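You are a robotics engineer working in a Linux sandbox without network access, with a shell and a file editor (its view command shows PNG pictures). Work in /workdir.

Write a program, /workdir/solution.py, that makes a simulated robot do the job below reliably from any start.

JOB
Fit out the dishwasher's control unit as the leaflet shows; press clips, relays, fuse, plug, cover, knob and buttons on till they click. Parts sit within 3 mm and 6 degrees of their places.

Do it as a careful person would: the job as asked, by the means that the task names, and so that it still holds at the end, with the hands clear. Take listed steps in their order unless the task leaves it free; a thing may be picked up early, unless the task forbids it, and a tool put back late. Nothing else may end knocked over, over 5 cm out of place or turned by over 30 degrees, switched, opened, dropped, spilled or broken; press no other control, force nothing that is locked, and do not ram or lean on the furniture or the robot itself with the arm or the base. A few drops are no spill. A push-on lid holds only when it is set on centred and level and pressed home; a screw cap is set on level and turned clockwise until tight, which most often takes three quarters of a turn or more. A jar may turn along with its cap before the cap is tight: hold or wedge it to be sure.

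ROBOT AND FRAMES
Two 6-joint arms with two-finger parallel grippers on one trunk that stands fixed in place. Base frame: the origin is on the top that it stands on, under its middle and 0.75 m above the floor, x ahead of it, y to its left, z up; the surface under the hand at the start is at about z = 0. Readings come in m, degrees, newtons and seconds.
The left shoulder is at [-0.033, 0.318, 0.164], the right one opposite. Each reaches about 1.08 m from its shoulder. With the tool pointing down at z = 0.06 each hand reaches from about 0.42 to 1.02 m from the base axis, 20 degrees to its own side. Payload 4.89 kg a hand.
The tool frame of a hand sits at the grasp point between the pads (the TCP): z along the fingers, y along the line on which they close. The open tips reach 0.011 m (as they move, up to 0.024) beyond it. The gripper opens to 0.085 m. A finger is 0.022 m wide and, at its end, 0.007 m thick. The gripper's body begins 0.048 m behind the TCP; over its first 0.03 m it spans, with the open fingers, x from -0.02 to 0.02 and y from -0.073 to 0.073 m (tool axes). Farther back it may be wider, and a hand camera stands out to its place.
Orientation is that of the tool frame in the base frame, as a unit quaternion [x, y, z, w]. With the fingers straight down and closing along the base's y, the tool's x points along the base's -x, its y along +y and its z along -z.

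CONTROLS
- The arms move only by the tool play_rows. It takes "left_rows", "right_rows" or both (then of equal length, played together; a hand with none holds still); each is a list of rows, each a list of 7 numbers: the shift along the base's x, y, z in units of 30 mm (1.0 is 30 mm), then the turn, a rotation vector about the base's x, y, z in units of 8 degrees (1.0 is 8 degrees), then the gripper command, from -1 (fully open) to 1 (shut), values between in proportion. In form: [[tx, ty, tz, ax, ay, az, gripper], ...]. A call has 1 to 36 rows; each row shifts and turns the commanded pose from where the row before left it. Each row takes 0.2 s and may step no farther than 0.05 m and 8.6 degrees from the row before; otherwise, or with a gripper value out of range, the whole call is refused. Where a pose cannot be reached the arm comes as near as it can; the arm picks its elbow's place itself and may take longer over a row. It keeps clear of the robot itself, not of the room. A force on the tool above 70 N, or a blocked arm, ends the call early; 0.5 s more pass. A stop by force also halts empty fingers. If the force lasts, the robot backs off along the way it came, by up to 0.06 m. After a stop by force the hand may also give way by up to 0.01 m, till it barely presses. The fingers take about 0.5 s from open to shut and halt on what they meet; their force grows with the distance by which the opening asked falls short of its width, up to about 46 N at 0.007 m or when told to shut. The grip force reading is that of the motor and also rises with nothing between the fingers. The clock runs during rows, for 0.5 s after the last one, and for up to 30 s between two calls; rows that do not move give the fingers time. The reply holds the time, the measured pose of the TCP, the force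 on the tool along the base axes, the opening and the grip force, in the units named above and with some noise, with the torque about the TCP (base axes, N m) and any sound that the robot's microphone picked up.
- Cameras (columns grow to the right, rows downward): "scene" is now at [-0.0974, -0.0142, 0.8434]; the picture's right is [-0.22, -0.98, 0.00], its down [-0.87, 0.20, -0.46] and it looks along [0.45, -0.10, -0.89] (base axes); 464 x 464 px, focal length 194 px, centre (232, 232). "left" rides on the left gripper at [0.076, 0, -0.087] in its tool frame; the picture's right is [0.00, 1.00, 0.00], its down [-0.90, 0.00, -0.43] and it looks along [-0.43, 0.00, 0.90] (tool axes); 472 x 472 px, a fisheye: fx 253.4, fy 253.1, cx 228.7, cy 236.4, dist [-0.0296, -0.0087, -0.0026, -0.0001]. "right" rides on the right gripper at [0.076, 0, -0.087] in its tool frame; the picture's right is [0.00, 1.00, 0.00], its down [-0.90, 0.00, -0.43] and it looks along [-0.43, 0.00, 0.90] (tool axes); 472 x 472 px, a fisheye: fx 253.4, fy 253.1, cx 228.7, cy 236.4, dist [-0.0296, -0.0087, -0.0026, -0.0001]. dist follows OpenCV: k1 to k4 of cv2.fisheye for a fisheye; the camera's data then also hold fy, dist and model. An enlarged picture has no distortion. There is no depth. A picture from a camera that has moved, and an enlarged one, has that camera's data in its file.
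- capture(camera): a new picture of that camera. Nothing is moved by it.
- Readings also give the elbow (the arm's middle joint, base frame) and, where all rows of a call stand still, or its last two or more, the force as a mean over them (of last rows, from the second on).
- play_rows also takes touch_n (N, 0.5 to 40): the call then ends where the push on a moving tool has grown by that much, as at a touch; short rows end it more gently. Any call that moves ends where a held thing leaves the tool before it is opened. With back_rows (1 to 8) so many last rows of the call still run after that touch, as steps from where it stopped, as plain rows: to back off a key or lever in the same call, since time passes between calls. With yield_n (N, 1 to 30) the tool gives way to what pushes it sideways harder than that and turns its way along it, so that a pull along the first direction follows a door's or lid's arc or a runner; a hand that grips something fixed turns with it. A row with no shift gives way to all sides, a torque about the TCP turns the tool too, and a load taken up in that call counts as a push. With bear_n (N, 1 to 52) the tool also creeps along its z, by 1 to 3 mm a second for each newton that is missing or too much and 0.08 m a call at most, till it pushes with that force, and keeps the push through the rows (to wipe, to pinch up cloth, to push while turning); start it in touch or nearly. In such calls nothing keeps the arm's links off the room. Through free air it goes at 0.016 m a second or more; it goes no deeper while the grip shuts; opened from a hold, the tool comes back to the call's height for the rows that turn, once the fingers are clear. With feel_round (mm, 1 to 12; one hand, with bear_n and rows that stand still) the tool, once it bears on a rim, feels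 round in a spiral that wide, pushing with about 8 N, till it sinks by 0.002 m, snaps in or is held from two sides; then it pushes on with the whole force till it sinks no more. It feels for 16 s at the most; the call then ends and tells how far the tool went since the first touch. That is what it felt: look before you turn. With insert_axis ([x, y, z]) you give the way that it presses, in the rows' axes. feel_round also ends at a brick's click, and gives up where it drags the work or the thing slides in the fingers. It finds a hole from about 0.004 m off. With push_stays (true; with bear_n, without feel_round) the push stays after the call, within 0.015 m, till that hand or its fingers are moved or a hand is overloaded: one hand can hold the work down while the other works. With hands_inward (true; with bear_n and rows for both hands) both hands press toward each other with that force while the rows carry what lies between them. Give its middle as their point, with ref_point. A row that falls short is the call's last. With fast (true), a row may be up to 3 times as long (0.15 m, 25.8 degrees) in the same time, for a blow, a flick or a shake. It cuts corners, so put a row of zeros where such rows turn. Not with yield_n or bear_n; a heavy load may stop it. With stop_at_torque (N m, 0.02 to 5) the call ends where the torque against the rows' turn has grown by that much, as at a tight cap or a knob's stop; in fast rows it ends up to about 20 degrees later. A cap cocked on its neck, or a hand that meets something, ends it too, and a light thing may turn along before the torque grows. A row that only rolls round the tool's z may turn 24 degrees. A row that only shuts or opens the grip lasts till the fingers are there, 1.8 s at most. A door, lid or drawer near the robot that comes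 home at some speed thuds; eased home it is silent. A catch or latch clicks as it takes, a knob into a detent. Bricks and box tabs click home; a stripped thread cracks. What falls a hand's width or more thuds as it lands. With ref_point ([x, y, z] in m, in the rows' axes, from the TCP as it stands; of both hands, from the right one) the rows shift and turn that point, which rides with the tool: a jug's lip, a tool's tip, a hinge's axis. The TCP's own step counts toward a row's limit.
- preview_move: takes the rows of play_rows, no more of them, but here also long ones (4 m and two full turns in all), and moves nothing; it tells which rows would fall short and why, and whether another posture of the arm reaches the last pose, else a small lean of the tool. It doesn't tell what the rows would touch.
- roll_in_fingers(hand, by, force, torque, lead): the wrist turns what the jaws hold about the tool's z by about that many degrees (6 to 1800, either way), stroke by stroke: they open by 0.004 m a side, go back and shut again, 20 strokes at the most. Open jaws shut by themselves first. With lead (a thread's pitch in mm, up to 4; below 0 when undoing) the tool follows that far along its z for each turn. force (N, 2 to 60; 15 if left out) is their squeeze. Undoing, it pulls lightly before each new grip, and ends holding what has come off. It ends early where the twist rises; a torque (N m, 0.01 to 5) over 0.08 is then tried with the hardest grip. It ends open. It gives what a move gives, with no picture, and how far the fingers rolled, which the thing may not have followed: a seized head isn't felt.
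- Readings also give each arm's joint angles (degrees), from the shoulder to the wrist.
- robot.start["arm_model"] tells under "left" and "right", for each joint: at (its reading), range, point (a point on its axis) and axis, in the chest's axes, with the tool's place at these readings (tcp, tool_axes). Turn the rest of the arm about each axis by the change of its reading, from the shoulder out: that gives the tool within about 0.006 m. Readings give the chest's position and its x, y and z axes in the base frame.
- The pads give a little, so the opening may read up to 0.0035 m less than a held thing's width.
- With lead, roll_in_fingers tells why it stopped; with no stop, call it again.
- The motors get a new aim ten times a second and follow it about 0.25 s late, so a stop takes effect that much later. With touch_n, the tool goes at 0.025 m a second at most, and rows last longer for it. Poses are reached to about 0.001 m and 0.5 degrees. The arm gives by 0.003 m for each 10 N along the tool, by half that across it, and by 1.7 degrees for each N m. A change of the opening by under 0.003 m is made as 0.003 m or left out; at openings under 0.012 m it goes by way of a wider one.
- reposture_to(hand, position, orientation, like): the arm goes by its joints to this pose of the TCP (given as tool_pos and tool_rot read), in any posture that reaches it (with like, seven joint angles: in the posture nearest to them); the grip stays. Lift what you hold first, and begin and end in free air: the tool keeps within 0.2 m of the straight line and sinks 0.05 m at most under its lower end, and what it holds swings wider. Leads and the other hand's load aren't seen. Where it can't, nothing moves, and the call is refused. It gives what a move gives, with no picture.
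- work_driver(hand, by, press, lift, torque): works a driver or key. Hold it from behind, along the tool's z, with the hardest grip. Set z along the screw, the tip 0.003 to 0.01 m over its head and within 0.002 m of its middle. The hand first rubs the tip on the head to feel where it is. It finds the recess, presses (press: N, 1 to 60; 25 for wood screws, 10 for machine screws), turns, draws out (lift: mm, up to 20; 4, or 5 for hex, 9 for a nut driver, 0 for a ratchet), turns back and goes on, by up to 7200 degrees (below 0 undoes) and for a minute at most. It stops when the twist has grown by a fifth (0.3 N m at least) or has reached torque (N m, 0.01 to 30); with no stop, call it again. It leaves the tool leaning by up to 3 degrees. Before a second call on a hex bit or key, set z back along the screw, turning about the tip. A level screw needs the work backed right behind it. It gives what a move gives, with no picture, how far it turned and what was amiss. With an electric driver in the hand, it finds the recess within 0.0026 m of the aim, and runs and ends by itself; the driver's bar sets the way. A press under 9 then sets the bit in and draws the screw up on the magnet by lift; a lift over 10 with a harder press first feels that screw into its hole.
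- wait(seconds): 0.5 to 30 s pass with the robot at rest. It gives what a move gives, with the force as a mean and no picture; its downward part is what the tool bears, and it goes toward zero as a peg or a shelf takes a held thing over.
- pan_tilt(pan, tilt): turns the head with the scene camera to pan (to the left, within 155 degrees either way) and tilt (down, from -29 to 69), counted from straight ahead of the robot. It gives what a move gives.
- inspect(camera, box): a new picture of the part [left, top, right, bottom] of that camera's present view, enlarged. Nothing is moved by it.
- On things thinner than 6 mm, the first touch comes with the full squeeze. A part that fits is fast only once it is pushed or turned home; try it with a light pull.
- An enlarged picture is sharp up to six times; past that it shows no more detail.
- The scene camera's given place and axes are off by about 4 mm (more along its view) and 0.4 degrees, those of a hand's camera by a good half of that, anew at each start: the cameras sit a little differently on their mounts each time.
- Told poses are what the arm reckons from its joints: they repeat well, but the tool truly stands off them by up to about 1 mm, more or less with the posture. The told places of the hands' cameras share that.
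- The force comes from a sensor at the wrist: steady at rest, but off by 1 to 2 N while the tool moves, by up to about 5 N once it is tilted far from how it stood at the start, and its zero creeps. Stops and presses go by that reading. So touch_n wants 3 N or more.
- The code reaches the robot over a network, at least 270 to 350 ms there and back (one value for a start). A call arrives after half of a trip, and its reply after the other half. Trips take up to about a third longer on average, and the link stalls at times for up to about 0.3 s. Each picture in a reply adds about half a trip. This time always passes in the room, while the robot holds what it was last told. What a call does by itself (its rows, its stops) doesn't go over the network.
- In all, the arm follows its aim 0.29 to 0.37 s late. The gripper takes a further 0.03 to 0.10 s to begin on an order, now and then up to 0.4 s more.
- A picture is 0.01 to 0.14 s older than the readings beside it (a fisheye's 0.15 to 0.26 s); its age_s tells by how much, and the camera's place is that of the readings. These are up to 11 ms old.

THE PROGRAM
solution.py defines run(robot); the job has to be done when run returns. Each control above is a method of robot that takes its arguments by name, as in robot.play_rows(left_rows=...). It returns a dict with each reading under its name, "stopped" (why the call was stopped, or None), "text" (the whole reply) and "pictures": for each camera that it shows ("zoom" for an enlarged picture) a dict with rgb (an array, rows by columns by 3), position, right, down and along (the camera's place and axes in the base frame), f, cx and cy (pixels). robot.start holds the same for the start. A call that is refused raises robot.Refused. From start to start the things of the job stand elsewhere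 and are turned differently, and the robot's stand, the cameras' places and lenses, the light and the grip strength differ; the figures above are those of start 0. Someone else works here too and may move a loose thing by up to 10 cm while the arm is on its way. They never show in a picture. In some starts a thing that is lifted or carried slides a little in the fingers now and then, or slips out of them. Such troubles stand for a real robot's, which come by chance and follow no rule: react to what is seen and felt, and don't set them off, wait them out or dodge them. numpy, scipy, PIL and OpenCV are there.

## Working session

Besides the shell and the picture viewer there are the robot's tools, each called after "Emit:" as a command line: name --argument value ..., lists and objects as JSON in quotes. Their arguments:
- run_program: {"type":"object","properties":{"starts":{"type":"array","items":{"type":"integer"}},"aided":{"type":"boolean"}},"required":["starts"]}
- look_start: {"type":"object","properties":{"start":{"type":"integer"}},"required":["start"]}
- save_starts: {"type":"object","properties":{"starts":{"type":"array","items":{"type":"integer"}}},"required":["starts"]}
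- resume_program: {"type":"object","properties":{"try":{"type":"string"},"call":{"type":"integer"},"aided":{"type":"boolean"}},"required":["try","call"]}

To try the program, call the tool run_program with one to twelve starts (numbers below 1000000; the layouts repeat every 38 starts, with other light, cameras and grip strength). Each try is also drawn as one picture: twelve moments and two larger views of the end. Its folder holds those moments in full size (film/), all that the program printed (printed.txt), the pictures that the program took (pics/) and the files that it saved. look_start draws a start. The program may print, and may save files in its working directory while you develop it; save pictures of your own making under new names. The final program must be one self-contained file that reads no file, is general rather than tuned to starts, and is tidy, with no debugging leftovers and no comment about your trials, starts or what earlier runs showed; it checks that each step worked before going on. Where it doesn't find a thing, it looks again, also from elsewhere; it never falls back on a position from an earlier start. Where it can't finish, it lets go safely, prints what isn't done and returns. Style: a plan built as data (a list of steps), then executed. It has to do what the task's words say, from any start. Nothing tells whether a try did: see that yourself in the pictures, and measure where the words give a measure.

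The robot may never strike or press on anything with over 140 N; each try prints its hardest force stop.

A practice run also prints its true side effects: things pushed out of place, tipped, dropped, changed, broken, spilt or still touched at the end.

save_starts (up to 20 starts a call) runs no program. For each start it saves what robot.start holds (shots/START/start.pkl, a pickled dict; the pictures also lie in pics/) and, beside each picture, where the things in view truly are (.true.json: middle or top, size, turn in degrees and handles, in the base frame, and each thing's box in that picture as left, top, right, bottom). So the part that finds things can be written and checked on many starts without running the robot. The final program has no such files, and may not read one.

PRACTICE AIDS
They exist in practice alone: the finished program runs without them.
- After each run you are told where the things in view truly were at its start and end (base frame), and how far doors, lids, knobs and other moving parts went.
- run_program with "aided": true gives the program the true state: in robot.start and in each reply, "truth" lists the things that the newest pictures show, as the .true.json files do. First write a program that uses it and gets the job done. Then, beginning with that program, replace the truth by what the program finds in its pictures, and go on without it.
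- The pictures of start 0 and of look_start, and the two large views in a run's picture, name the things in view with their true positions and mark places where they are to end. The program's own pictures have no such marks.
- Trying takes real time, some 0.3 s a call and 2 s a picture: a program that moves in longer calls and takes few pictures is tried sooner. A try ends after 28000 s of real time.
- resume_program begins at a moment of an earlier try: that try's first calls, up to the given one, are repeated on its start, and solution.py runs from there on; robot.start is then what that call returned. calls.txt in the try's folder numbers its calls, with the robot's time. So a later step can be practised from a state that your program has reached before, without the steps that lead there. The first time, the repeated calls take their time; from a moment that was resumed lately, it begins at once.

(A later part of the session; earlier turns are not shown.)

View /workdir/runs/037_start178/film.png

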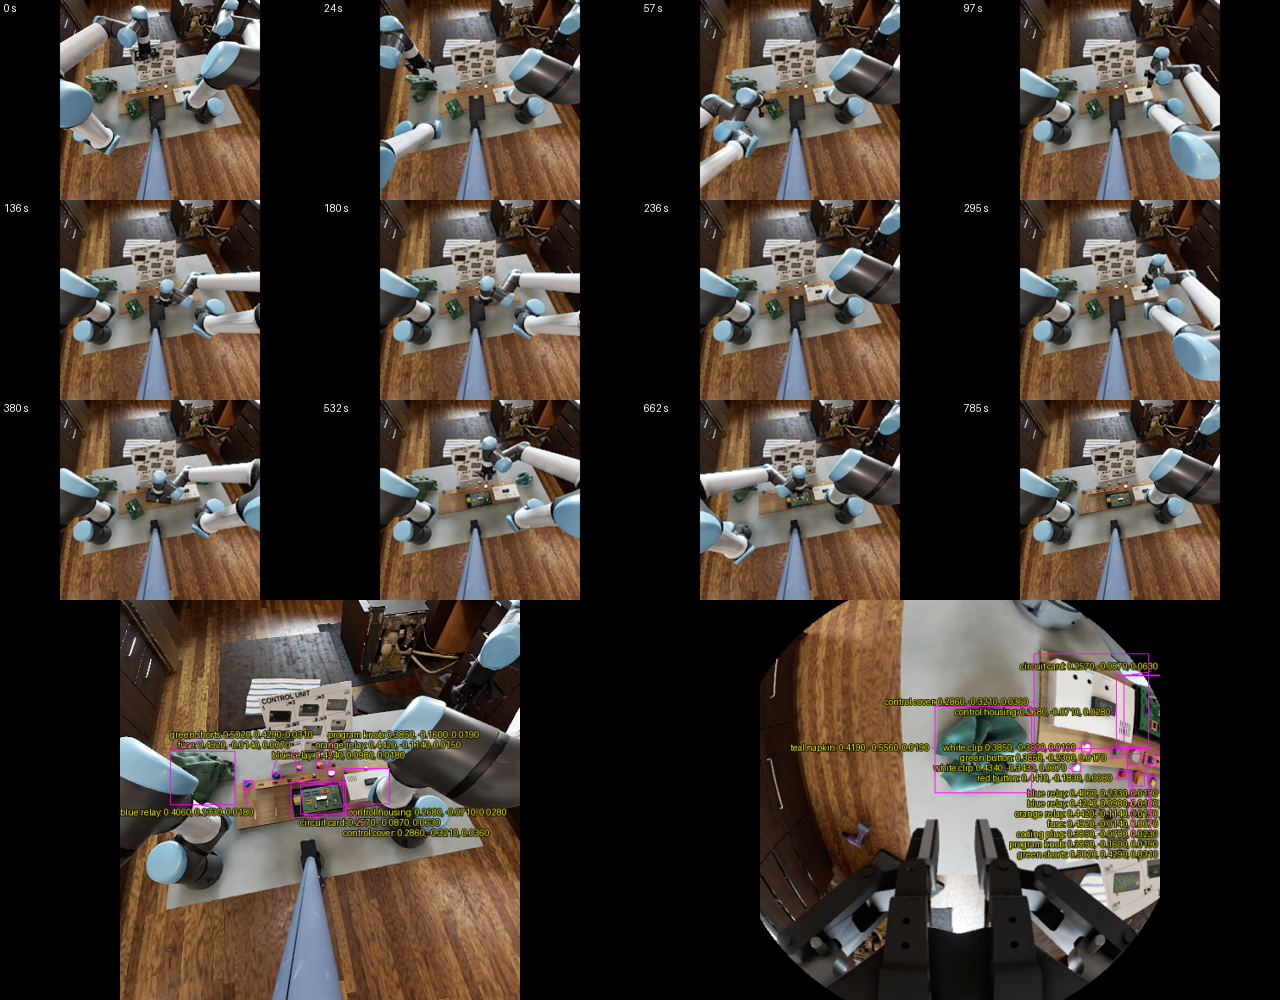

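```bash
cd /workdir && wc -l src/*.py && cat src/k_job.py
```

```text
   86 src/a_head.py
  215 src/b_solids.py
  115 src/c_shapes.py
  157 src/d_vision.py
  185 src/e_search.py
  123 src/f_arm.py
  121 src/g_scene.py
  147 src/h_hand.py
  231 src/i_finder.py
  243 src/j_planner.py
  311 src/k_job.py
 1934 total


# --------------------------------------------------------------------- job

def all_shapes():
    blue, clip = Block((28, 17, 28), (22, 10), 'blue'), Cap(15, 14, 'white')
    return {'board': board_shape(), 'leaflet': leaflet_shape(), 'housing': housing_shape(), 'card': card_shape(),
            'cover': cover_shape(), 'first clip': clip, 'second clip': clip,
            'first blue relay': blue, 'second blue relay': blue,
            'orange relay': Block((28, 21, 31), (18, 14), 'orange'), 'fuse': Block((24, 13, 25), (19, 7), 'yellow'),
            'plug': Block((16, 20, 24), (10, 14), 'purple'), 'knob': Cap(32, 20, 'grey'),
            'green button': Cap(18, 15, 'green'), 'red button': Cap(18, 15, 'red')}


class Step(NamedTuple):
    """An action of the Fitter brings a part to its seat on a base. It may be let go so far above the seat."""
    action: str
    part: str
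    base: str
    seat: np.ndarray
    loose: float = 0.0


def seat_at(x, y, z):
    return shift(x * MM, y * MM, z * MM)


PLAN = [
    Step('place', 'housing', 'board', HOUSING_ON_BOARD),
    Step('lay_in', 'card', 'housing', CARD_IN_HOUSING, 11.5 * MM),
    Step('click_on', 'first clip', 'card', seat_at(*PINS[0], 3.2), 7.5 * MM),
    Step('click_on', 'second clip', 'card', seat_at(*PINS[2], 3.2), 7.5 * MM),
    *[Step('click_on', name, 'card', seat_at(*socket[0], 3.6), 9 * MM) for name, socket in SOCKETS.items()],
    Step('click_on', 'cover', 'housing', COVER_ON_HOUSING, 9 * MM),
    *[Step('click_on', name, 'cover', seat_at(x + 17, y, 39), 7.5 * MM) for name, (x, y) in SHAFTS.items()],
]
ATTEMPTS = 8


class Fitter:
    """Carries out the steps; each action returns whether its step is done."""

    def __init__(self, robot):
        self.scene = Scene(all_shapes())
        self.hands = right, left = [Hand(robot, side, self.scene) for side in ('right', 'left')]
        right.partner, left.partner = left, right
        self.finder, self.planner = Finder(self.scene, self.hands), Planner(self.scene, self.hands)
        self.presses = Counter()

    def carry_out(self, step):
        part = self.scene[step.part]
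        for attempt in range(1, ATTEMPTS + 1):
            try:
                if getattr(self, step.action)(step):
                    return True
            except Trouble as trouble:
                print(f'{step.part}: {trouble}')
                self.recover()
                part.examined = False
            if attempt % 3 == 0 and part.shape.tumbles and part.carrier is None and not part.clicked:
                part.local = None  # it may have been mistaken, so it is searched for afresh
        return False

    def place(self, step):
        """Sets the housing level on the board, near its place, with room about it."""
        housing = self.scene[step.part]
        self.finder.locate(housing)
        place = self.seat(step)
        distance, angle = apart(housing.frame, place)
        if distance < 0.035 and angle < 4 and lean(housing.frame[:3, 2]) < 1.2:
            return True

        def in_the_way(part):
            need = 0.02 if part.shape.tumbles else 4 * MM
            return part.local is not None and room_for(housing.shape, place, [part]) < need

        for part in filter(in_the_way, [self.scene[other.part] for other in PLAN if other is not step]):
            self.finder.locate(part)
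            if in_the_way(part):
                self.stage(part)
        others = self.scene.standing(but=[housing, self.scene.board])
        targets = [place @ shift(x, y) for x in (0, 0.01, 0.02, -0.015) for y in (0, -0.012)]
        rooms = [room_for(housing.shape, target, others) for target in targets]
        move = self.planner.direct(housing, [(target, 100 * max(0, 0.03 - room) + 20 * apart(target, place)[0])
                                             for target, room in zip(targets, rooms) if room > 5 * MM])
        if move is None:
            raise Trouble('no hand can move the housing')
        self.pick(move)
        self.put_down(move)
        return False

    def lay_in(self, step):
        """Lays a part in its seat."""
        self.look_at(step)
        if not self.sits(step):
            self.insert(step)
        return self.check(step)

    def click_on(self, step):
        """Sets a part on its seat and presses it home. If that was in vain before, it is set on anew."""
        part = self.scene[step.part]
        self.look_at(step)
        if not self.sits(step, step.loose) or self.presses[part] % 2 and not (part.clicked or self.sits(step)):
            self.insert(step)
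        if not (part.clicked and self.sits(step)):
            self.press_on(step)
        return (part.clicked or self.presses[part] > 2) and self.check(step)

    def top_of_unit(self):
        """The large part of the unit that lies open to view."""
        housing = self.scene['housing']
        return next(self.scene[name] for name in ('cover', 'card', 'housing') if self.scene[name].root is housing)

    def look_at(self, step):
        part = self.scene[step.part]
        while not (self.top_of_unit().examined and part.examined):
            self.finder.locate(self.top_of_unit())
            self.finder.locate(part)

    def seat(self, step):
        return self.scene[step.base].frame @ step.seat

    def sits(self, step, proud=0.0):
        """Whether a part was last seen or felt at its seat, or at most so much above it.

        Once it has clicked, more is put down to the errors of seeing.
        """
        part = self.scene[step.part]
        offset = inv(self.seat(step)) @ part.frame
        above, slack = shift(z=np.clip(offset[2, 3], 0, proud)), 1.7 if part.clicked else 1.0
        if part.shape.tumbles:
            return part.shape.alike(offset, above, 2.7 * MM * slack, 5 * slack + proud / (2 * MM))
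        return (abs(offset[2, 3] - above[2, 3]) < 2.7 * MM * slack and lean(offset[:3, 2]) < slack + proud / (3 * MM)
                and part.shape.alike(offset, above, 0.008, 4))

    def check(self, step):
        """Looks whether a part sits; from then on it belongs to the unit."""
        part, top = self.scene[step.part], self.top_of_unit()
        self.finder.locate(part)
        if not self.sits(step):
            top.examined = part.examined = False
            return False
        seen = part.frame
        part.carrier, part.local = self.scene[step.base], step.seat
        if not part.shape.tumbles:
            part.seen_at(seen)
        return True

    def stage(self, part):
        """Sets a part down on a free spot, upright if it can."""
        self.finder.locate(part)
        self.look_around(part)
        move = self.planner.staging(part) if part.shape.tumbles else self.planner.shifting(part)
        if move is None:
            raise Trouble(f'no hand can take the {part.name}')
        self.pick(move)
        self.put_down(move)

    def look_around(self, part):
        """Looks closely at the loose small parts next to a part."""
        for other in self.scene.standing(but=[part]):
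            near = other.shape.tumbles and np.linalg.norm(other.middle - part.middle) < 0.055
            if near and other.carrier is None and not other.examined and not self.finder.examine(other):
                other.local = None

    def targets(self, step):
        """The poses in which a part may come to its seat, with costs: rather as it was laid out than turned."""
        part, seat = self.scene[step.part], self.seat(step)
        laid_out = heading((inv(self.scene.board.frame) @ part.frame)[:3, 0])
        if not part.shape.tumbles:
            return [(seat, 0)]
        if not part.shape.is_round:
            return [(seat @ turn('z', 180 * round(laid_out / 180) + angle), angle / 60) for angle in (0, 180)]
        return [(seat @ turn('z', laid_out + angle) @ shift(z=short * MM), short / 9 + (angle != 0) + abs(angle) / 400)
                for angle in range(-150, 181, 30) for short in (0, 4.5)]

    def fetch(self, step):
        """Takes a part, after setting it upright if need be, so that it can go to its seat."""
        part = self.scene[step.part]
        for _ in range(6):
            self.look_at(step)
            self.look_around(part)
            move = self.planner.direct(part, self.targets(step))
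            if move is not None:
                self.pick(move)
                return move
            if not part.shape.tumbles:
                break
            self.stage(part)
        raise Trouble(f'no hand can bring the {part.name} to its seat')

    def pick(self, move):
        hand, thing = move.hand, move.thing
        hand.opening = move.opening
        hand.travel(shift(z=HOVER) @ thing.frame @ move.grip.pose)
        self.finder.confirm(thing, hand.view(*self.in_sight(hand, thing)))
        thing.examined = False
        if hand.lower(thing.frame @ move.grip.pose) > 2.5 * MM:
            raise Trouble(f'the fingers met something on their way to the {thing.name}')
        hand.take(thing, move.grip)

    @staticmethod
    def in_sight(hand, thing):
        """The ball about as much of a thing as the camera sees from close by."""
        if thing.shape.tumbles:
            return thing.middle, thing.shape.radius + 0.015
        point = thing.middle + hand.tool[:3, 0] * 0.05
        return point, 0.5 * np.linalg.norm(point - apply(hand.tool, CAMERA_ON_TOOL[:3, 3]))

    def bring_over(self, hand, target, look=True):
        """Carries the load over a target; a look tells how far it has slid in the fingers."""
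        load = hand.load
        hand.travel(shift(z=HOVER) @ target @ inv(load.local))
        if look:
            self.finder.follow_load(hand, hand.view(*self.in_sight(hand, load), of_load=True))

    def put_down(self, move):
        """Sets the load down; a small part just as planned, since a slanted hand has no room to turn further."""
        hand = move.hand
        self.bring_over(hand, move.target, look=not move.thing.shape.tumbles)
        if hand.lower(move.target @ inv(move.thing.local), beyond=4 * MM, force=4 + hand.weight) > 8 * MM:
            self.recover()
            self.finder.survey(OUTLOOKS[0])
            raise Trouble('something is in the way')
        hand.let_go(move.grip.width + 14 * MM)

    def insert(self, step):
        """Fetches a part and sets it into its seat, as far as it goes with a light push."""
        move = self.fetch(step)
        hand, part, top = move.hand, move.thing, self.top_of_unit()
        turned = pose(rot=(inv(self.seat(step)) @ move.target)[:3, :3])
        self.bring_over(hand, move.target)
        if part.shape.tumbles:
            self.finder.confirm(top, hand.view(move.target[:3, 3], 0.06))
        goal, hand.clicked = self.seat(step) @ turned @ inv(part.local), False
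        if 2.5 * MM < hand.lower(goal, beyond=5 * MM, force=5 + hand.weight) < step.loose + 6 * MM:
            hand.bear(9)
        top.examined = False
        if not (hand.clicked or -3.5 * MM < hand.tool[2, 3] - goal[2, 3] < step.loose):
            raise Trouble(f'the {part.name} does not find its way into its seat')
        if part.shape.tumbles:
            hand.press()
        part.clicked = hand.clicked
        hand.let_go(move.grip.width + RELEASE)
        if part.clicked and part.shape.tumbles:
            self.look_down(hand, part)

    def press_on(self, step):
        """Presses a part with the tips of the shut fingers, if it stands right; feels and sees where it ends."""
        part, top = self.scene[step.part], self.top_of_unit()
        if not part.shape.tumbles:
            self.finder.locate(part)
        hand, poke = self.planner.poke(part)
        hand.opening = 0.0
        hand.travel(shift(z=HOVER) @ part.frame @ poke)
        if part.shape.tumbles:
            self.finder.confirm(part, hand.view(*self.in_sight(hand, part)))
        part.examined = top.examined = False
        if not self.sits(step, step.loose):
            raise Trouble(f'the {part.name} does not stand right on its seat')
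        tool, hand.clicked = pose((part.frame @ poke)[:3, 3], hand.tool[:3, :3]), False
        if not -4 * MM < hand.lower(tool, beyond=5 * MM) < 7 * MM:
            raise Trouble(f'the fingers did not meet the {part.name} where it was seen')
        self.presses[part] += 1
        hand.press()
        part.clicked = part.clicked or hand.clicked
        part.seen_at(shift(z=hand.tool[2, 3] - tool[2, 3]) @ part.frame)
        hand.rise()
        if part.shape.tumbles:
            self.look_down(hand, part)

    def look_down(self, hand, part):
        """Sees the unit, and the small part just pressed, from where the hand has risen to."""
        view = hand.view(part.middle, 0.06)
        for thing in (self.top_of_unit(), part):
            self.finder.confirm(thing, view)
            thing.examined = True

    def recover(self):
        """Lifts the hands clear, and puts what they hold back where it was taken."""
        for hand in self.hands:
            if hand.room_on_way(hand.tool) < 0.01:
                hand.play(straight(hand.tool, shift(z=HOVER) @ hand.tool, 0.01))
            if hand.load is not None:
                try:
                    hand.travel(shift(z=HOVER) @ hand.taken_at)
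                    hand.lower(hand.taken_at, beyond=3 * MM, force=4 + hand.weight)
                    hand.let_go(hand.width + 8 * MM)
                except Trouble as trouble:
                    print(trouble)

    def withdraw(self):
        """Takes both hands clear of the work."""
        for hand in self.hands:
            try:
                hand.make_way()
            except Trouble as trouble:
                print(trouble)


def run(robot):
    fitter, remaining = Fitter(robot), list(PLAN)
    try:
        fitter.finder.begin()
        while remaining and fitter.carry_out(remaining[0]):
            remaining.pop(0)
    except (Trouble, robot.Refused) as trouble:
        print(trouble)
        fitter.recover()
    fitter.withdraw()
    print('not done: ' + ', '.join(step.part for step in remaining) if remaining else 'the control unit is fitted out')
```

```bash
cd /workdir && cat src/i_finder.py; cat dev/harness.py; cat dev/lg.sh dev/tr.sh dev/ed.py; cat dev/stub.py
```

```text
# ----------------------------------------------------------------- finding

OUTLOOKS = [  # where the hands stand to look over the table: at first, and when they look again
    {'right': [(0.38, -0.42), (0.38, -0.20)], 'left': [(0.38, 0.25), (0.38, 0.03)]},
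    {'right': [(0.48, -0.53), (0.48, -0.31), (0.48, -0.09)], 'left': [(0.48, 0.35), (0.48, 0.13)]},
    {'right': [(0.32, -0.55), (0.32, -0.30), (0.32, -0.09)], 'left': [(0.32, 0.37), (0.32, 0.13)]},
]
FURNITURE = {  # ranges of x, y and heading for what stands flat on the table
    'board': ((0.2, 0.44), (-0.3, 0.15), (-110, -69, 2.5)),
    'leaflet': ((0.48, 0.8), (-0.4, 0.2), (-114, -65, 3)),
}
ANYWHERE = ((0.06, 0.6), (-0.66, 0.5), (0, 360, 10))
SIGHTS = np.array([[0.014, 0.055, 0.172], [-0.051, -0.055, 0.172], [-0.051, 0.055, 0.172], [0.014, -0.055, 0.172]])


def aimed(rot, sight, point):
    """The tool's pose with this turn, from whose camera a point lies along a sight in the tool's axes."""
    return pose(point - rot[:3, :3] @ (CAMERA_ON_TOOL[:3, 3] + sight), rot[:3, :3])


def misleads(colour, wanted, on_top):
    """Whether a solid of a colour is masked in the search for a part; on_top only if it looks like the part."""
    pale = ('white', 'grey', None)
    return colour == wanted or (colour in pale and wanted in pale if on_top else colour not in ('black', 'green'))


class Finder:
    """Finds the things with the hands' cameras, and keeps the scene up to date."""

    def __init__(self, scene, hands):
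        self.scene, self.hands, self.alarms = scene, hands, Counter()

    def past_others(self, views, thing):
        others = hull_of(self.scene.standing(but=[thing]))
        return [view.past(others) for view in views]

    def begin(self):
        """Looks over the table, and learns on the way how each camera sits and sees."""
        views = self.overview(OUTLOOKS[0])
        for hand in self.hands:
            hand.camera.balance([view for view in views if view.camera is hand.camera])
        self.find_large(views)
        for hand in sorted(self.hands, key=lambda hand: hand.reluctance(self.scene.board.middle), reverse=True):
            self.calibrate(hand)
        self.find_large(views)
        self.find_small(views)

    def survey(self, outlooks):
        views = self.overview(outlooks)
        self.find_large(views)
        self.find_small(views, on_top=outlooks is not OUTLOOKS[0])

    def overview(self, outlooks):
        views = []
        for hand in self.hands:
            for x, y in outlooks[hand.side]:
                try:
                    hand.travel(shift(x, y, 0.32) @ DOWN)
                except NoWay:
                    continue
                views += [hand.view(np.array([x + ahead, y, 0]), 0.15) for ahead in (-0.18, 0.02)]
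        return views

    def find_large(self, views):
        """Finds the large things that lie open to view."""
        large = [thing for thing in self.scene.things.values() if not thing.shape.tumbles and not thing.held]
        covered = [thing.carrier for thing in large] + [self.scene['card']] * (self.scene['cover'].carrier is not None)
        found = []
        for thing in (thing for thing in reversed(large) if thing not in covered):
            shape, flat = thing.shape, thing.name in FURNITURE
            xs, ys, headings = FURNITURE.get(thing.name, ANYWHERE)
            height = 0.0 if flat else 9 * MM if thing.carrier is None else thing.frame[2, 3]
            middles = lattice(xs, ys, 0.012)[0] + Z * (height + shape.middle[2])
            frames = spread(shape, [turn('z', angle) for angle in np.arange(*headings)], middles)
            frames = search(shape, frames, views, (8, 5, 3), rise=0.0 if flat else 0.6, keep=10)
            screen, stiff = hull_of(found), (0, 0, flat, flat, flat, 0)
            fits = [refine(shape, frame, [view.past(screen) for view in views], (5, 4, 3, 2), stiff)
                    for frame in [*frames[:2], *([thing.frame] if thing.local is not None else [])]]
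            frame, agree = max(fits, key=lambda fit: fit[1])
            if agree > 0.3:
                thing.seen_at(frame)
                thing.examined = False
                found.append(thing)

    def find_small(self, views, on_top=False):
        """Gives each loose small part its likeliest place, and other guesses to try; on_top also on other things."""
        loose = [thing for thing in self.scene.things.values() if thing.shape.tumbles and thing.carrier is None]
        others = self.scene.standing(but=loose)
        ground = lattice(*ANYWHERE[:2], 4 * MM)[0]
        ground[:, 2] = hull_of(others).heights(ground)
        for shape in dict.fromkeys(thing.shape for thing in loose):
            twins = [thing for thing in loose if thing.shape is shape]
            masks = [apply(thing.frame, np.vstack([solid.lower, solid.upper]))
                     for thing in others if thing is not self.scene.board for solid in thing.shape.solids
                     if not solid.flat and misleads(solid.colour, shape.colour, on_top)]
            guesses = self.spots(shape, ground[ground[:, 2] < 0.085], views, masks)
            for thing, frame in itertools.zip_longest(twins, guesses[:len(twins)]):
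                thing.local, thing.guesses, thing.examined = frame, guesses[len(twins):len(twins) + 2], False

    @staticmethod
    def spots(shape, ground, views, masks):
        """Poses, well apart, at which the views show something like the shape outside the masks; the best first."""
        middles, coloured = ground + Z * shape.size.min() / 2, np.zeros(len(ground))
        for view in views:
            evidence, local = Evidence(view, 3, masks), apply(inv(view.pose), middles)
            cells = evidence.cells(*(local[:, :2] / np.maximum(local[:, 2:], 0.01)).T)
            coloured = np.maximum(coloured, evidence.maps[..., list(COLOURS).index(shape.colour)][cells])
        middles = middles[coloured > 0.35]
        if not len(middles):
            return []
        turns = resting_turns(shape, 45) if len(middles) < 5000 else [np.eye(4)]
        frames, found = search(shape, spread(shape, turns, middles), views, (3, 2), masks, keep=32), []
        for frame in frames:
            if all(np.linalg.norm(apply(frame, shape.middle) - apply(f, shape.middle)) > shape.radius for f in found):
                found.append(frame)
        return found

    def calibrate(self, hand):
        """Fits the camera's mount to views of the nearer of card and cover from several slants."""
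        known = [self.scene[name] for name in ('card', 'cover') if self.scene[name].local is not None]
        thing, views = min(known, key=lambda thing: np.linalg.norm(thing.middle - hand.foot)), []
        slants = [turn('x', 25), turn('x', -25), turn('y', 22), turn('y', -15), turn('z', 70), turn('z', -70)]
        for slant, aside in zip(slants, itertools.cycle((0.04, -0.04))):
            for distance in (0.21, 0.27):
                try:
                    hand.travel(aimed(slant @ DOWN, np.array([-0.06, aside, distance]), thing.middle))
                except NoWay:
                    continue
                views.append(hand.view(thing.middle, thing.shape.radius * 0.9))
                break
        views, mount = self.past_others(views, thing), hand.camera.mount_error
        frame, agree = refine(thing.shape, thing.frame, views, (6, 5, 4, 3, 2, 1.5, 1, 0.8, 0.6), calibrate=True)
        if agree > 0.4:
            thing.seen_at(frame)
        else:
            hand.camera.mount_error = mount

    def views_of(self, thing):
        """Close views of a thing, one after the other, each from a new side."""
        point, seen = thing.middle, []
        radius, scale = (0.036, 1.0) if thing.shape.tumbles else (thing.shape.radius * 0.88, 1.5)
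        screen = hull_of(self.scene.standing(but=[thing]) if thing.shape.tumbles else [])
        for hand in sorted(self.hands, key=lambda hand: hand.reluctance(point)):
            for farther, angle, sight in itertools.product((1, 1.4), (0, 45, -45, 90, -90, 135, -135), SIGHTS):
                tool = aimed(turn('z', angle) @ DOWN, sight * scale * farther, point)
                eye = (tool @ CAMERA_ON_TOOL)[:3, 3]
                if (any(unit(eye - point) @ other > np.cos(np.radians(30)) for other in seen)
                        or screen.hides(point[None] + Z * radius / 3, eye)[0] or hand.room_on_way(tool) < 0.015):
                    continue
                try:
                    hand.travel(tool)
                except NoWay:
                    continue
                seen.append(unit(eye - point))
                yield hand.view(point, radius)

    def examine(self, thing):
        """Looks at a thing closely; returns whether it is there, and its pose is then exact."""
        more, shape = self.views_of(thing), thing.shape
        views = self.past_others(list(itertools.islice(more, 2)), thing)
        if len(views) < 2:
            return False
        if shape.tumbles:
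            frame, quality, lead = identify(shape, thing.frame, views)
            while 0.35 < quality and (quality < 0.6 or lead < 0.1) and len(views) < 4 and (view := next(more, None)):
                views += self.past_others([view], thing)
                frame, quality, lead = identify(shape, thing.frame, views)
        else:
            frame, quality = refine(shape, thing.frame, views, (6, 4, 3, 2, 1.2, 0.8, 0.6))
        if shape.tumbles or frame[2, 3] < 0.015:
            frame = at_rest(shape, frame, views, hull_of([self.scene.board]))
        sunk = shape.tumbles and room_for(shape, frame, [self.scene.board, self.scene.table]) < -4 * MM
        thing.examined = quality > 0.5 and not sunk
        if not thing.examined:
            return False
        if shape.is_round:  # it shows no heading, so it is given the board's
            frame = headed(frame, self.scene.board.frame[:3, 0])
        thing.seen_at(frame)
        thing.guesses = []
        for twin in self.scene.standing(but=[thing]):
            if twin.shape is shape and twin.carrier is None and np.linalg.norm(twin.middle - thing.middle) < 0.012:
                twin.local = None
        return True

    def locate(self, thing):
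        """Makes sure where a thing is: looks for it again, and from elsewhere, if it is not where it was."""
        for outlooks in OUTLOOKS + [None]:
            if thing.local is not None and (thing.examined or self.examine(thing)):
                return
            while thing.guesses:
                thing.local = thing.guesses.pop(0)
                if self.examine(thing):
                    return
            if thing.shape.tumbles:
                thing.local = None
            if outlooks:
                self.survey(outlooks)
        raise Trouble(f'the {thing.name} is nowhere to be seen')

    @staticmethod
    def follow_load(hand, view):
        """Corrects the pose of what a hand holds, if a view shows that it has slid in the fingers."""
        load, axes, small = hand.load, hand.tool[:3, :3], hand.load.shape.tumbles
        frame, agree = refine(load.shape, load.frame, [view], (1.6, 1.2, 0.8, 0.6), (0.02, 0.03, 0.01, 1, 1, 1), axes)
        fits = [(frame, agree + 0.07 * small)]
        reaches = (2, 1.6, 1.2, 0.8, 0.6) if small else (4, 3, 2, 1.2, 0.8, 0.6)
        for drop, angle in itertools.product((0, 3, 6), (0, -12, 12) if small else (0, -3, 3)):
            start = shift(z=-drop * MM) @ hand.tool @ turn('y', angle) @ load.local
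            fits.append(refine(load.shape, start, [view], reaches, (0.02, 0.03, 0.01, 0.03, 0, 0.03), axes))
        frame, agree = max(fits, key=lambda fit: fit[1])
        if agree > 0.45 and not load.shape.alike(frame, load.frame, 1.2 * MM, 2 if small else 0.7):
            load.seen_at(frame)

    def confirm(self, thing, view):
        """Corrects a thing's pose by one more view, if that shows enough of it; raises Trouble if it has been moved.

        A single view is not believed a third time in a row against what close looks have shown.
        """
        views, firm = self.past_others([view], thing), 0.1 if thing.shape.tumbles else 0.01
        match = match_edges(thing.shape, thing.frame, view, MM)
        if match is None or len(match[0]) < 40:
            return
        frame, agree = refine(thing.shape, thing.frame, views, (3, 2, 1.2, 0.8, 0.6), (0, 0, firm, firm, firm, 0))
        self.alarms[thing] = 0 if agree > 0.45 else self.alarms[thing] + 1
        if agree > 0.45:
            thing.seen_at(frame)
        elif self.alarms[thing] % 3:
            thing.examined = False
            raise Trouble(f'the {thing.name} is not where it was')
"""dev only: logging proxy, truth comparison, checkpoints"""
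import sys,pickle,time,os,resource
sys.path.insert(0,'/workdir/dev')
import core
from core import *
np.set_printoptions(suppress=True,linewidth=200,precision=2)
class Proxy:
    def __init__(s,robot):
        s._r=robot; s.start=robot.start; s.Refused=robot.Refused; s.n=0; s.f=open('trace.txt','w',buffering=1); s.truth={}; s.last=robot.start; s._tr(robot.start)
    def _tr(s,r):
        if isinstance(r,dict) and r.get('truth'): s.truth=r['truth']
    def __getattr__(s,name):
        fn=getattr(s._r,name)
        def call(**k):
            s.n+=1
            try: r=fn(**k)
            except s.Refused as e:
                s.f.write(f'{s.n} {name} REFUSED {e}\n'); raise
            s._tr(r)
            if name=='preview_move':
                if 'every row is in reach' not in r: s.f.write(f"{s.n} preview {list(k)[0][0]} {r['text'][:230]!r}\n")
            elif name=='inspect': s.f.write(f"{s.n} inspect {k}\n")
            else:
                d='left' if 'left_rows' in k or k.get('hand')=='left' else 'right'
                o={a:b for a,b in k.items() if 'rows' not in a}
                new={a:b for a,b in r.items() if a not in s.start and 'joints allow' not in a and 'mean force' not in a and a not in('pictures','truth')}
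                s.f.write(f"{s.n} t{r['clock']} {d[0]} n{len(k.get(d+'_rows',[]))} {o or ''} p{np.round(np.array(r[d+'_tool_pos'])*1000,1).tolist()} f{r[d+'_force']} g{r[d+'_finger_gap']*1000:.1f} {r['stopped'] or ''} {new or ''}\n")
                s.last=r
            return r
        return call
def say(px,*a):
    m=' '.join(str(x) for x in a); px.f.write('# '+m+'\n')
KEY={'housing':'housing','card':'card','cover':'cover','board':'board','leaflet':'leaflet','first clip':'clip','second clip':'clip','first blue relay':'blue relay','second blue relay':'blue relay'}
def err(px,t,frame=None):
    f=t.frame if frame is None else frame; m=apply(f,t.shape.middle)
    c=[x for x in px.truth or [] if KEY.get(t.name,t.name) in x['name'] and 'centre' in x]
    if not c: return ''
    x=min(c,key=lambda x:np.linalg.norm(m-x['centre']))
    return 'err%s lean%.0f/%s yaw%.0f/%s'%(np.round((m-x['centre'])*1000,1).tolist(),lean(f[:3,2]),x.get('tilt'),heading(f[:3,0]),x.get('yaw'))
def save(F,name):
    st={'things':{n:(getattr(t.carrier,'name',getattr(t.carrier,'side',None)),t.local,t.examined) for n,t in F.scene.things.items()},
        'hands':[(h.camera.__dict__,h.chain,{k:v for k,v in h.lens.items()},h.opening) for h in F.hands]}
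    pickle.dump(st,open(name,'wb'))
def restore(px,name,k=0):
    st=pickle.load(open(name,'rb')); s0=pickle.load(open(f'/workdir/shots/{k}/start.pkl','rb'))
    px.start=dict(px.start,arm_model=s0['arm_model'],pictures=s0['pictures'])
    F=Fitter(px)
    for h,(c,ch,lens,op) in zip(F.hands,st['hands']): h.camera.__dict__.update(c); h.chain=ch; h.lens=lens; h.opening=op
    for n,(c,l,e) in st['things'].items():
        t=F.scene[n]; t.carrier=F.scene[c] if c else None; t.local=l; t.examined=e
    return F
def instrument(px):
    def wrap(cls,name,after):
        fn=getattr(cls,name)
        def w(*a,**k):
            t=time.process_time(); r=fn(*a,**k); after(r,time.process_time()-t,*a,**k); return r
        setattr(cls,name,w)
    last={}
    def r_after(r,dt,shape,*a,**k): last['ag']=r[1]; last['nv']=len(a[1])
    def i_after(r,dt,*a,**k): last['id']=r[1:]
    wrap(core,'refine',r_after); wrap(core,'identify',i_after)
    cnt=[0]; vl=open('views.pkl','wb',buffering=0)
    def v_after(r,dt,h,*a,**k):
        r.idx=cnt[0]; cnt[0]+=1; r.truth=px.truth; r.tool=h.tool
    wrap(Hand,'view',v_after)
    def note(kind,name,prior,views,res):
        pickle.dump(dict(kind=kind,name=name,prior=prior,n=px.n,res=res,truth=px.truth,views=[(v.idx,dict(v.camera.__dict__),v.hand.planes,v.screen.planes,v.tool) for v in views]),vl)
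    rf,idf=core.refine,core.identify; depth=[0]
    def nm(shape): return [k for k,s in px.shapes.items() if s is shape][0]
    def refine2(shape,frame,views,*a,**k):
        r=rf(shape,frame,views,*a,**k)
        if not depth[0] and len(views)<7: note('refine',nm(shape),frame,views,r)
        return r
    def identify2(shape,m,views):
        depth[0]+=1; r=idf(shape,m,views); depth[0]-=1; note('identify',nm(shape),m,views,r); return r
    core.refine,core.identify=refine2,identify2
    def keep(r,dt): px.shapes=r
    wrap(core,'all_shapes',keep)
    wrap(Finder,'examine',lambda r,dt,s,t:say(px,'examine',t.name,last['nv'] if r else 'FAILED',np.round(last['id'] if t.shape.tumbles else last['ag'],2),err(px,t)))
    wrap(Finder,'confirm',lambda r,dt,s,t,v,*a,**k:say(px,'  confirm',t.name,round(last['ag'],2),err(px,t)))
    fl=Finder.follow_load
    def follow(hand,view):
        b=hand.load.frame; depth[0]+=1; fl(hand,view); depth[0]-=1; a=hand.load.frame; note('load',nm(hand.load.shape),b,[view],(a,0)); m=hand.load.shape.middle
        say(px,'  grip',np.round((apply(a,m)-apply(b,m))@hand.tool[:3,:3]*1e3,1),np.round(between(b,a)[1]@hand.tool[:3,:3],1),err(px,hand.load))
    Finder.follow_load=staticmethod(follow)
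    wrap(Hand,'lower',lambda r,dt,s,*a,**k:say(px,'  short %.1f'%(r*1e3)))
    pr=Hand.press
    def press(h):
        a=h.tool; n=px.n; pr(h); g,sp=between(a,h.tool)
        say(px,'  pressed',h.clicked,'grip' if h.load else 'poke','calls',px.n-n,'moved',(g*1e3).round(1),'turned',(sp@a[:3,:3]).round(1))
    Hand.press=press
    wrap(Finder,'calibrate',lambda r,dt,s,h:say(px,'calib',h.side,round(last['ag'],2),h.camera.mount_error[:3,3]*1000,between(np.eye(4),h.camera.mount_error)[1]))
    def mv(r,dt,s,t,*a):
        if r is None: say(px,'  no move',t.name,'%.1fs'%dt) if dt>.05 else None; return
        say(px,'  move',r.hand.side[0],t.name,'w%.0f o%.0f lean %.0f>%.0f up%.0f to'%(r.grip.width*1e3,r.opening*1e3,lean(-(t.frame@r.grip.pose)[:3,2]),lean(-(r.target@r.grip.pose)[:3,2]),lean(r.target[:3,2])),(r.target[:3,3]*1000).round(),'%.1fs'%dt)
    wrap(Planner,'direct',mv); wrap(Planner,'staging',mv)

def main(robot,state=None,first=0,last=99):
    px=Proxy(robot); instrument(px)
    core.print=lambda *a:(print(px.n,*a),say(px,'TROUBLE',*a))
    if state: F=restore(px,state)
    else:
        F=Fitter(px); F.finder.begin(); save(F,'s0.pkl'); say(px,'SAVED s0')
    for i,st in list(enumerate(PLAN))[first:last]:
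        ok=F.carry_out(st); save(F,f's{i+1}.pkl'); say(px,'STEP',st.part,ok,f'saved s{i+1}',time.strftime('%H:%M:%S'),'cpu%.0f'%time.process_time())
        if not ok: break
    F.withdraw(); print('END',st.part,ok,'cpu%.0f'%time.process_time(),'rss',resource.getrusage(0).ru_maxrss//1000)
    return F

def start_no(): return int(os.getcwd().rsplit('start',1)[1])
def inject_drops(names,seed,spread=0.035):
    """practice only: lets the named parts fall once over the unit"""
    rng=np.random.default_rng(seed); todo=set(names); bo=Fitter.bring_over
    def bring_over(F,hand,target,**k):
        bo(F,hand,target,**k); t=hand.load
        if t.name in todo and np.linalg.norm(target[:2,3]-F.scene['housing'].middle[:2])<0.12 and target[2,3]>0.02:
            todo.discard(t.name); d=rng.uniform(-1,1,2)*spread
            hand.go(shift(*d,0.012)@hand.tool); core.print('INJECT drop',t.name,(d*1e3).round())
            hand.set_opening(hand.width+0.012); hand.set_opening(0.0); hand.check_load()
    Fitter.bring_over=bring_over
def turned_targets(angles):
    tg=Fitter.targets
    Fitter.targets=lambda F,st:[(f@turn('z',angles.get(st.part,0)),c) for f,c in tg(F,st)]
#!/bin/bash
# lg.sh run from to : notes only, with call numbers
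awk -v a=${2:-0} -v b=${3:-99999} '{if($1+0>0)n=$1+0; if($1=="#"&&n>=a&&n<=b){$1=n; print}}' /workdir/runs/$1/trace.txt | cut -c1-${4:-150}
#!/bin/bash
# tr.sh run from to : compact trace
grep -v ' inspect ' /workdir/runs/$1/trace.txt | sed -e 's/stopped in row \([0-9]*\) ([a-z]* hand): the force on the tool changed by as much as was asked.*got/TOUCH r\1/' -e "s/{'stopp.*//" | awk -v a=${2:-0} -v b=${3:-99999} '{if($1+0>0)n=$1+0; if(n>=a&&n<=b)print}' | cut -c1-${4:-230}
def sub(f,a,b,n=1):
    f='/workdir/'+(f if '/' in f else f'src/{f}.py'); s=open(f).read(); assert a in s,(f,a); open(f,'w').write(s.replace(a,b,n))
import sys; sys.path.insert(0,'/workdir/dev')
from harness import *
def run(robot):
    core.ATTEMPTS=4
    main(robot)
```

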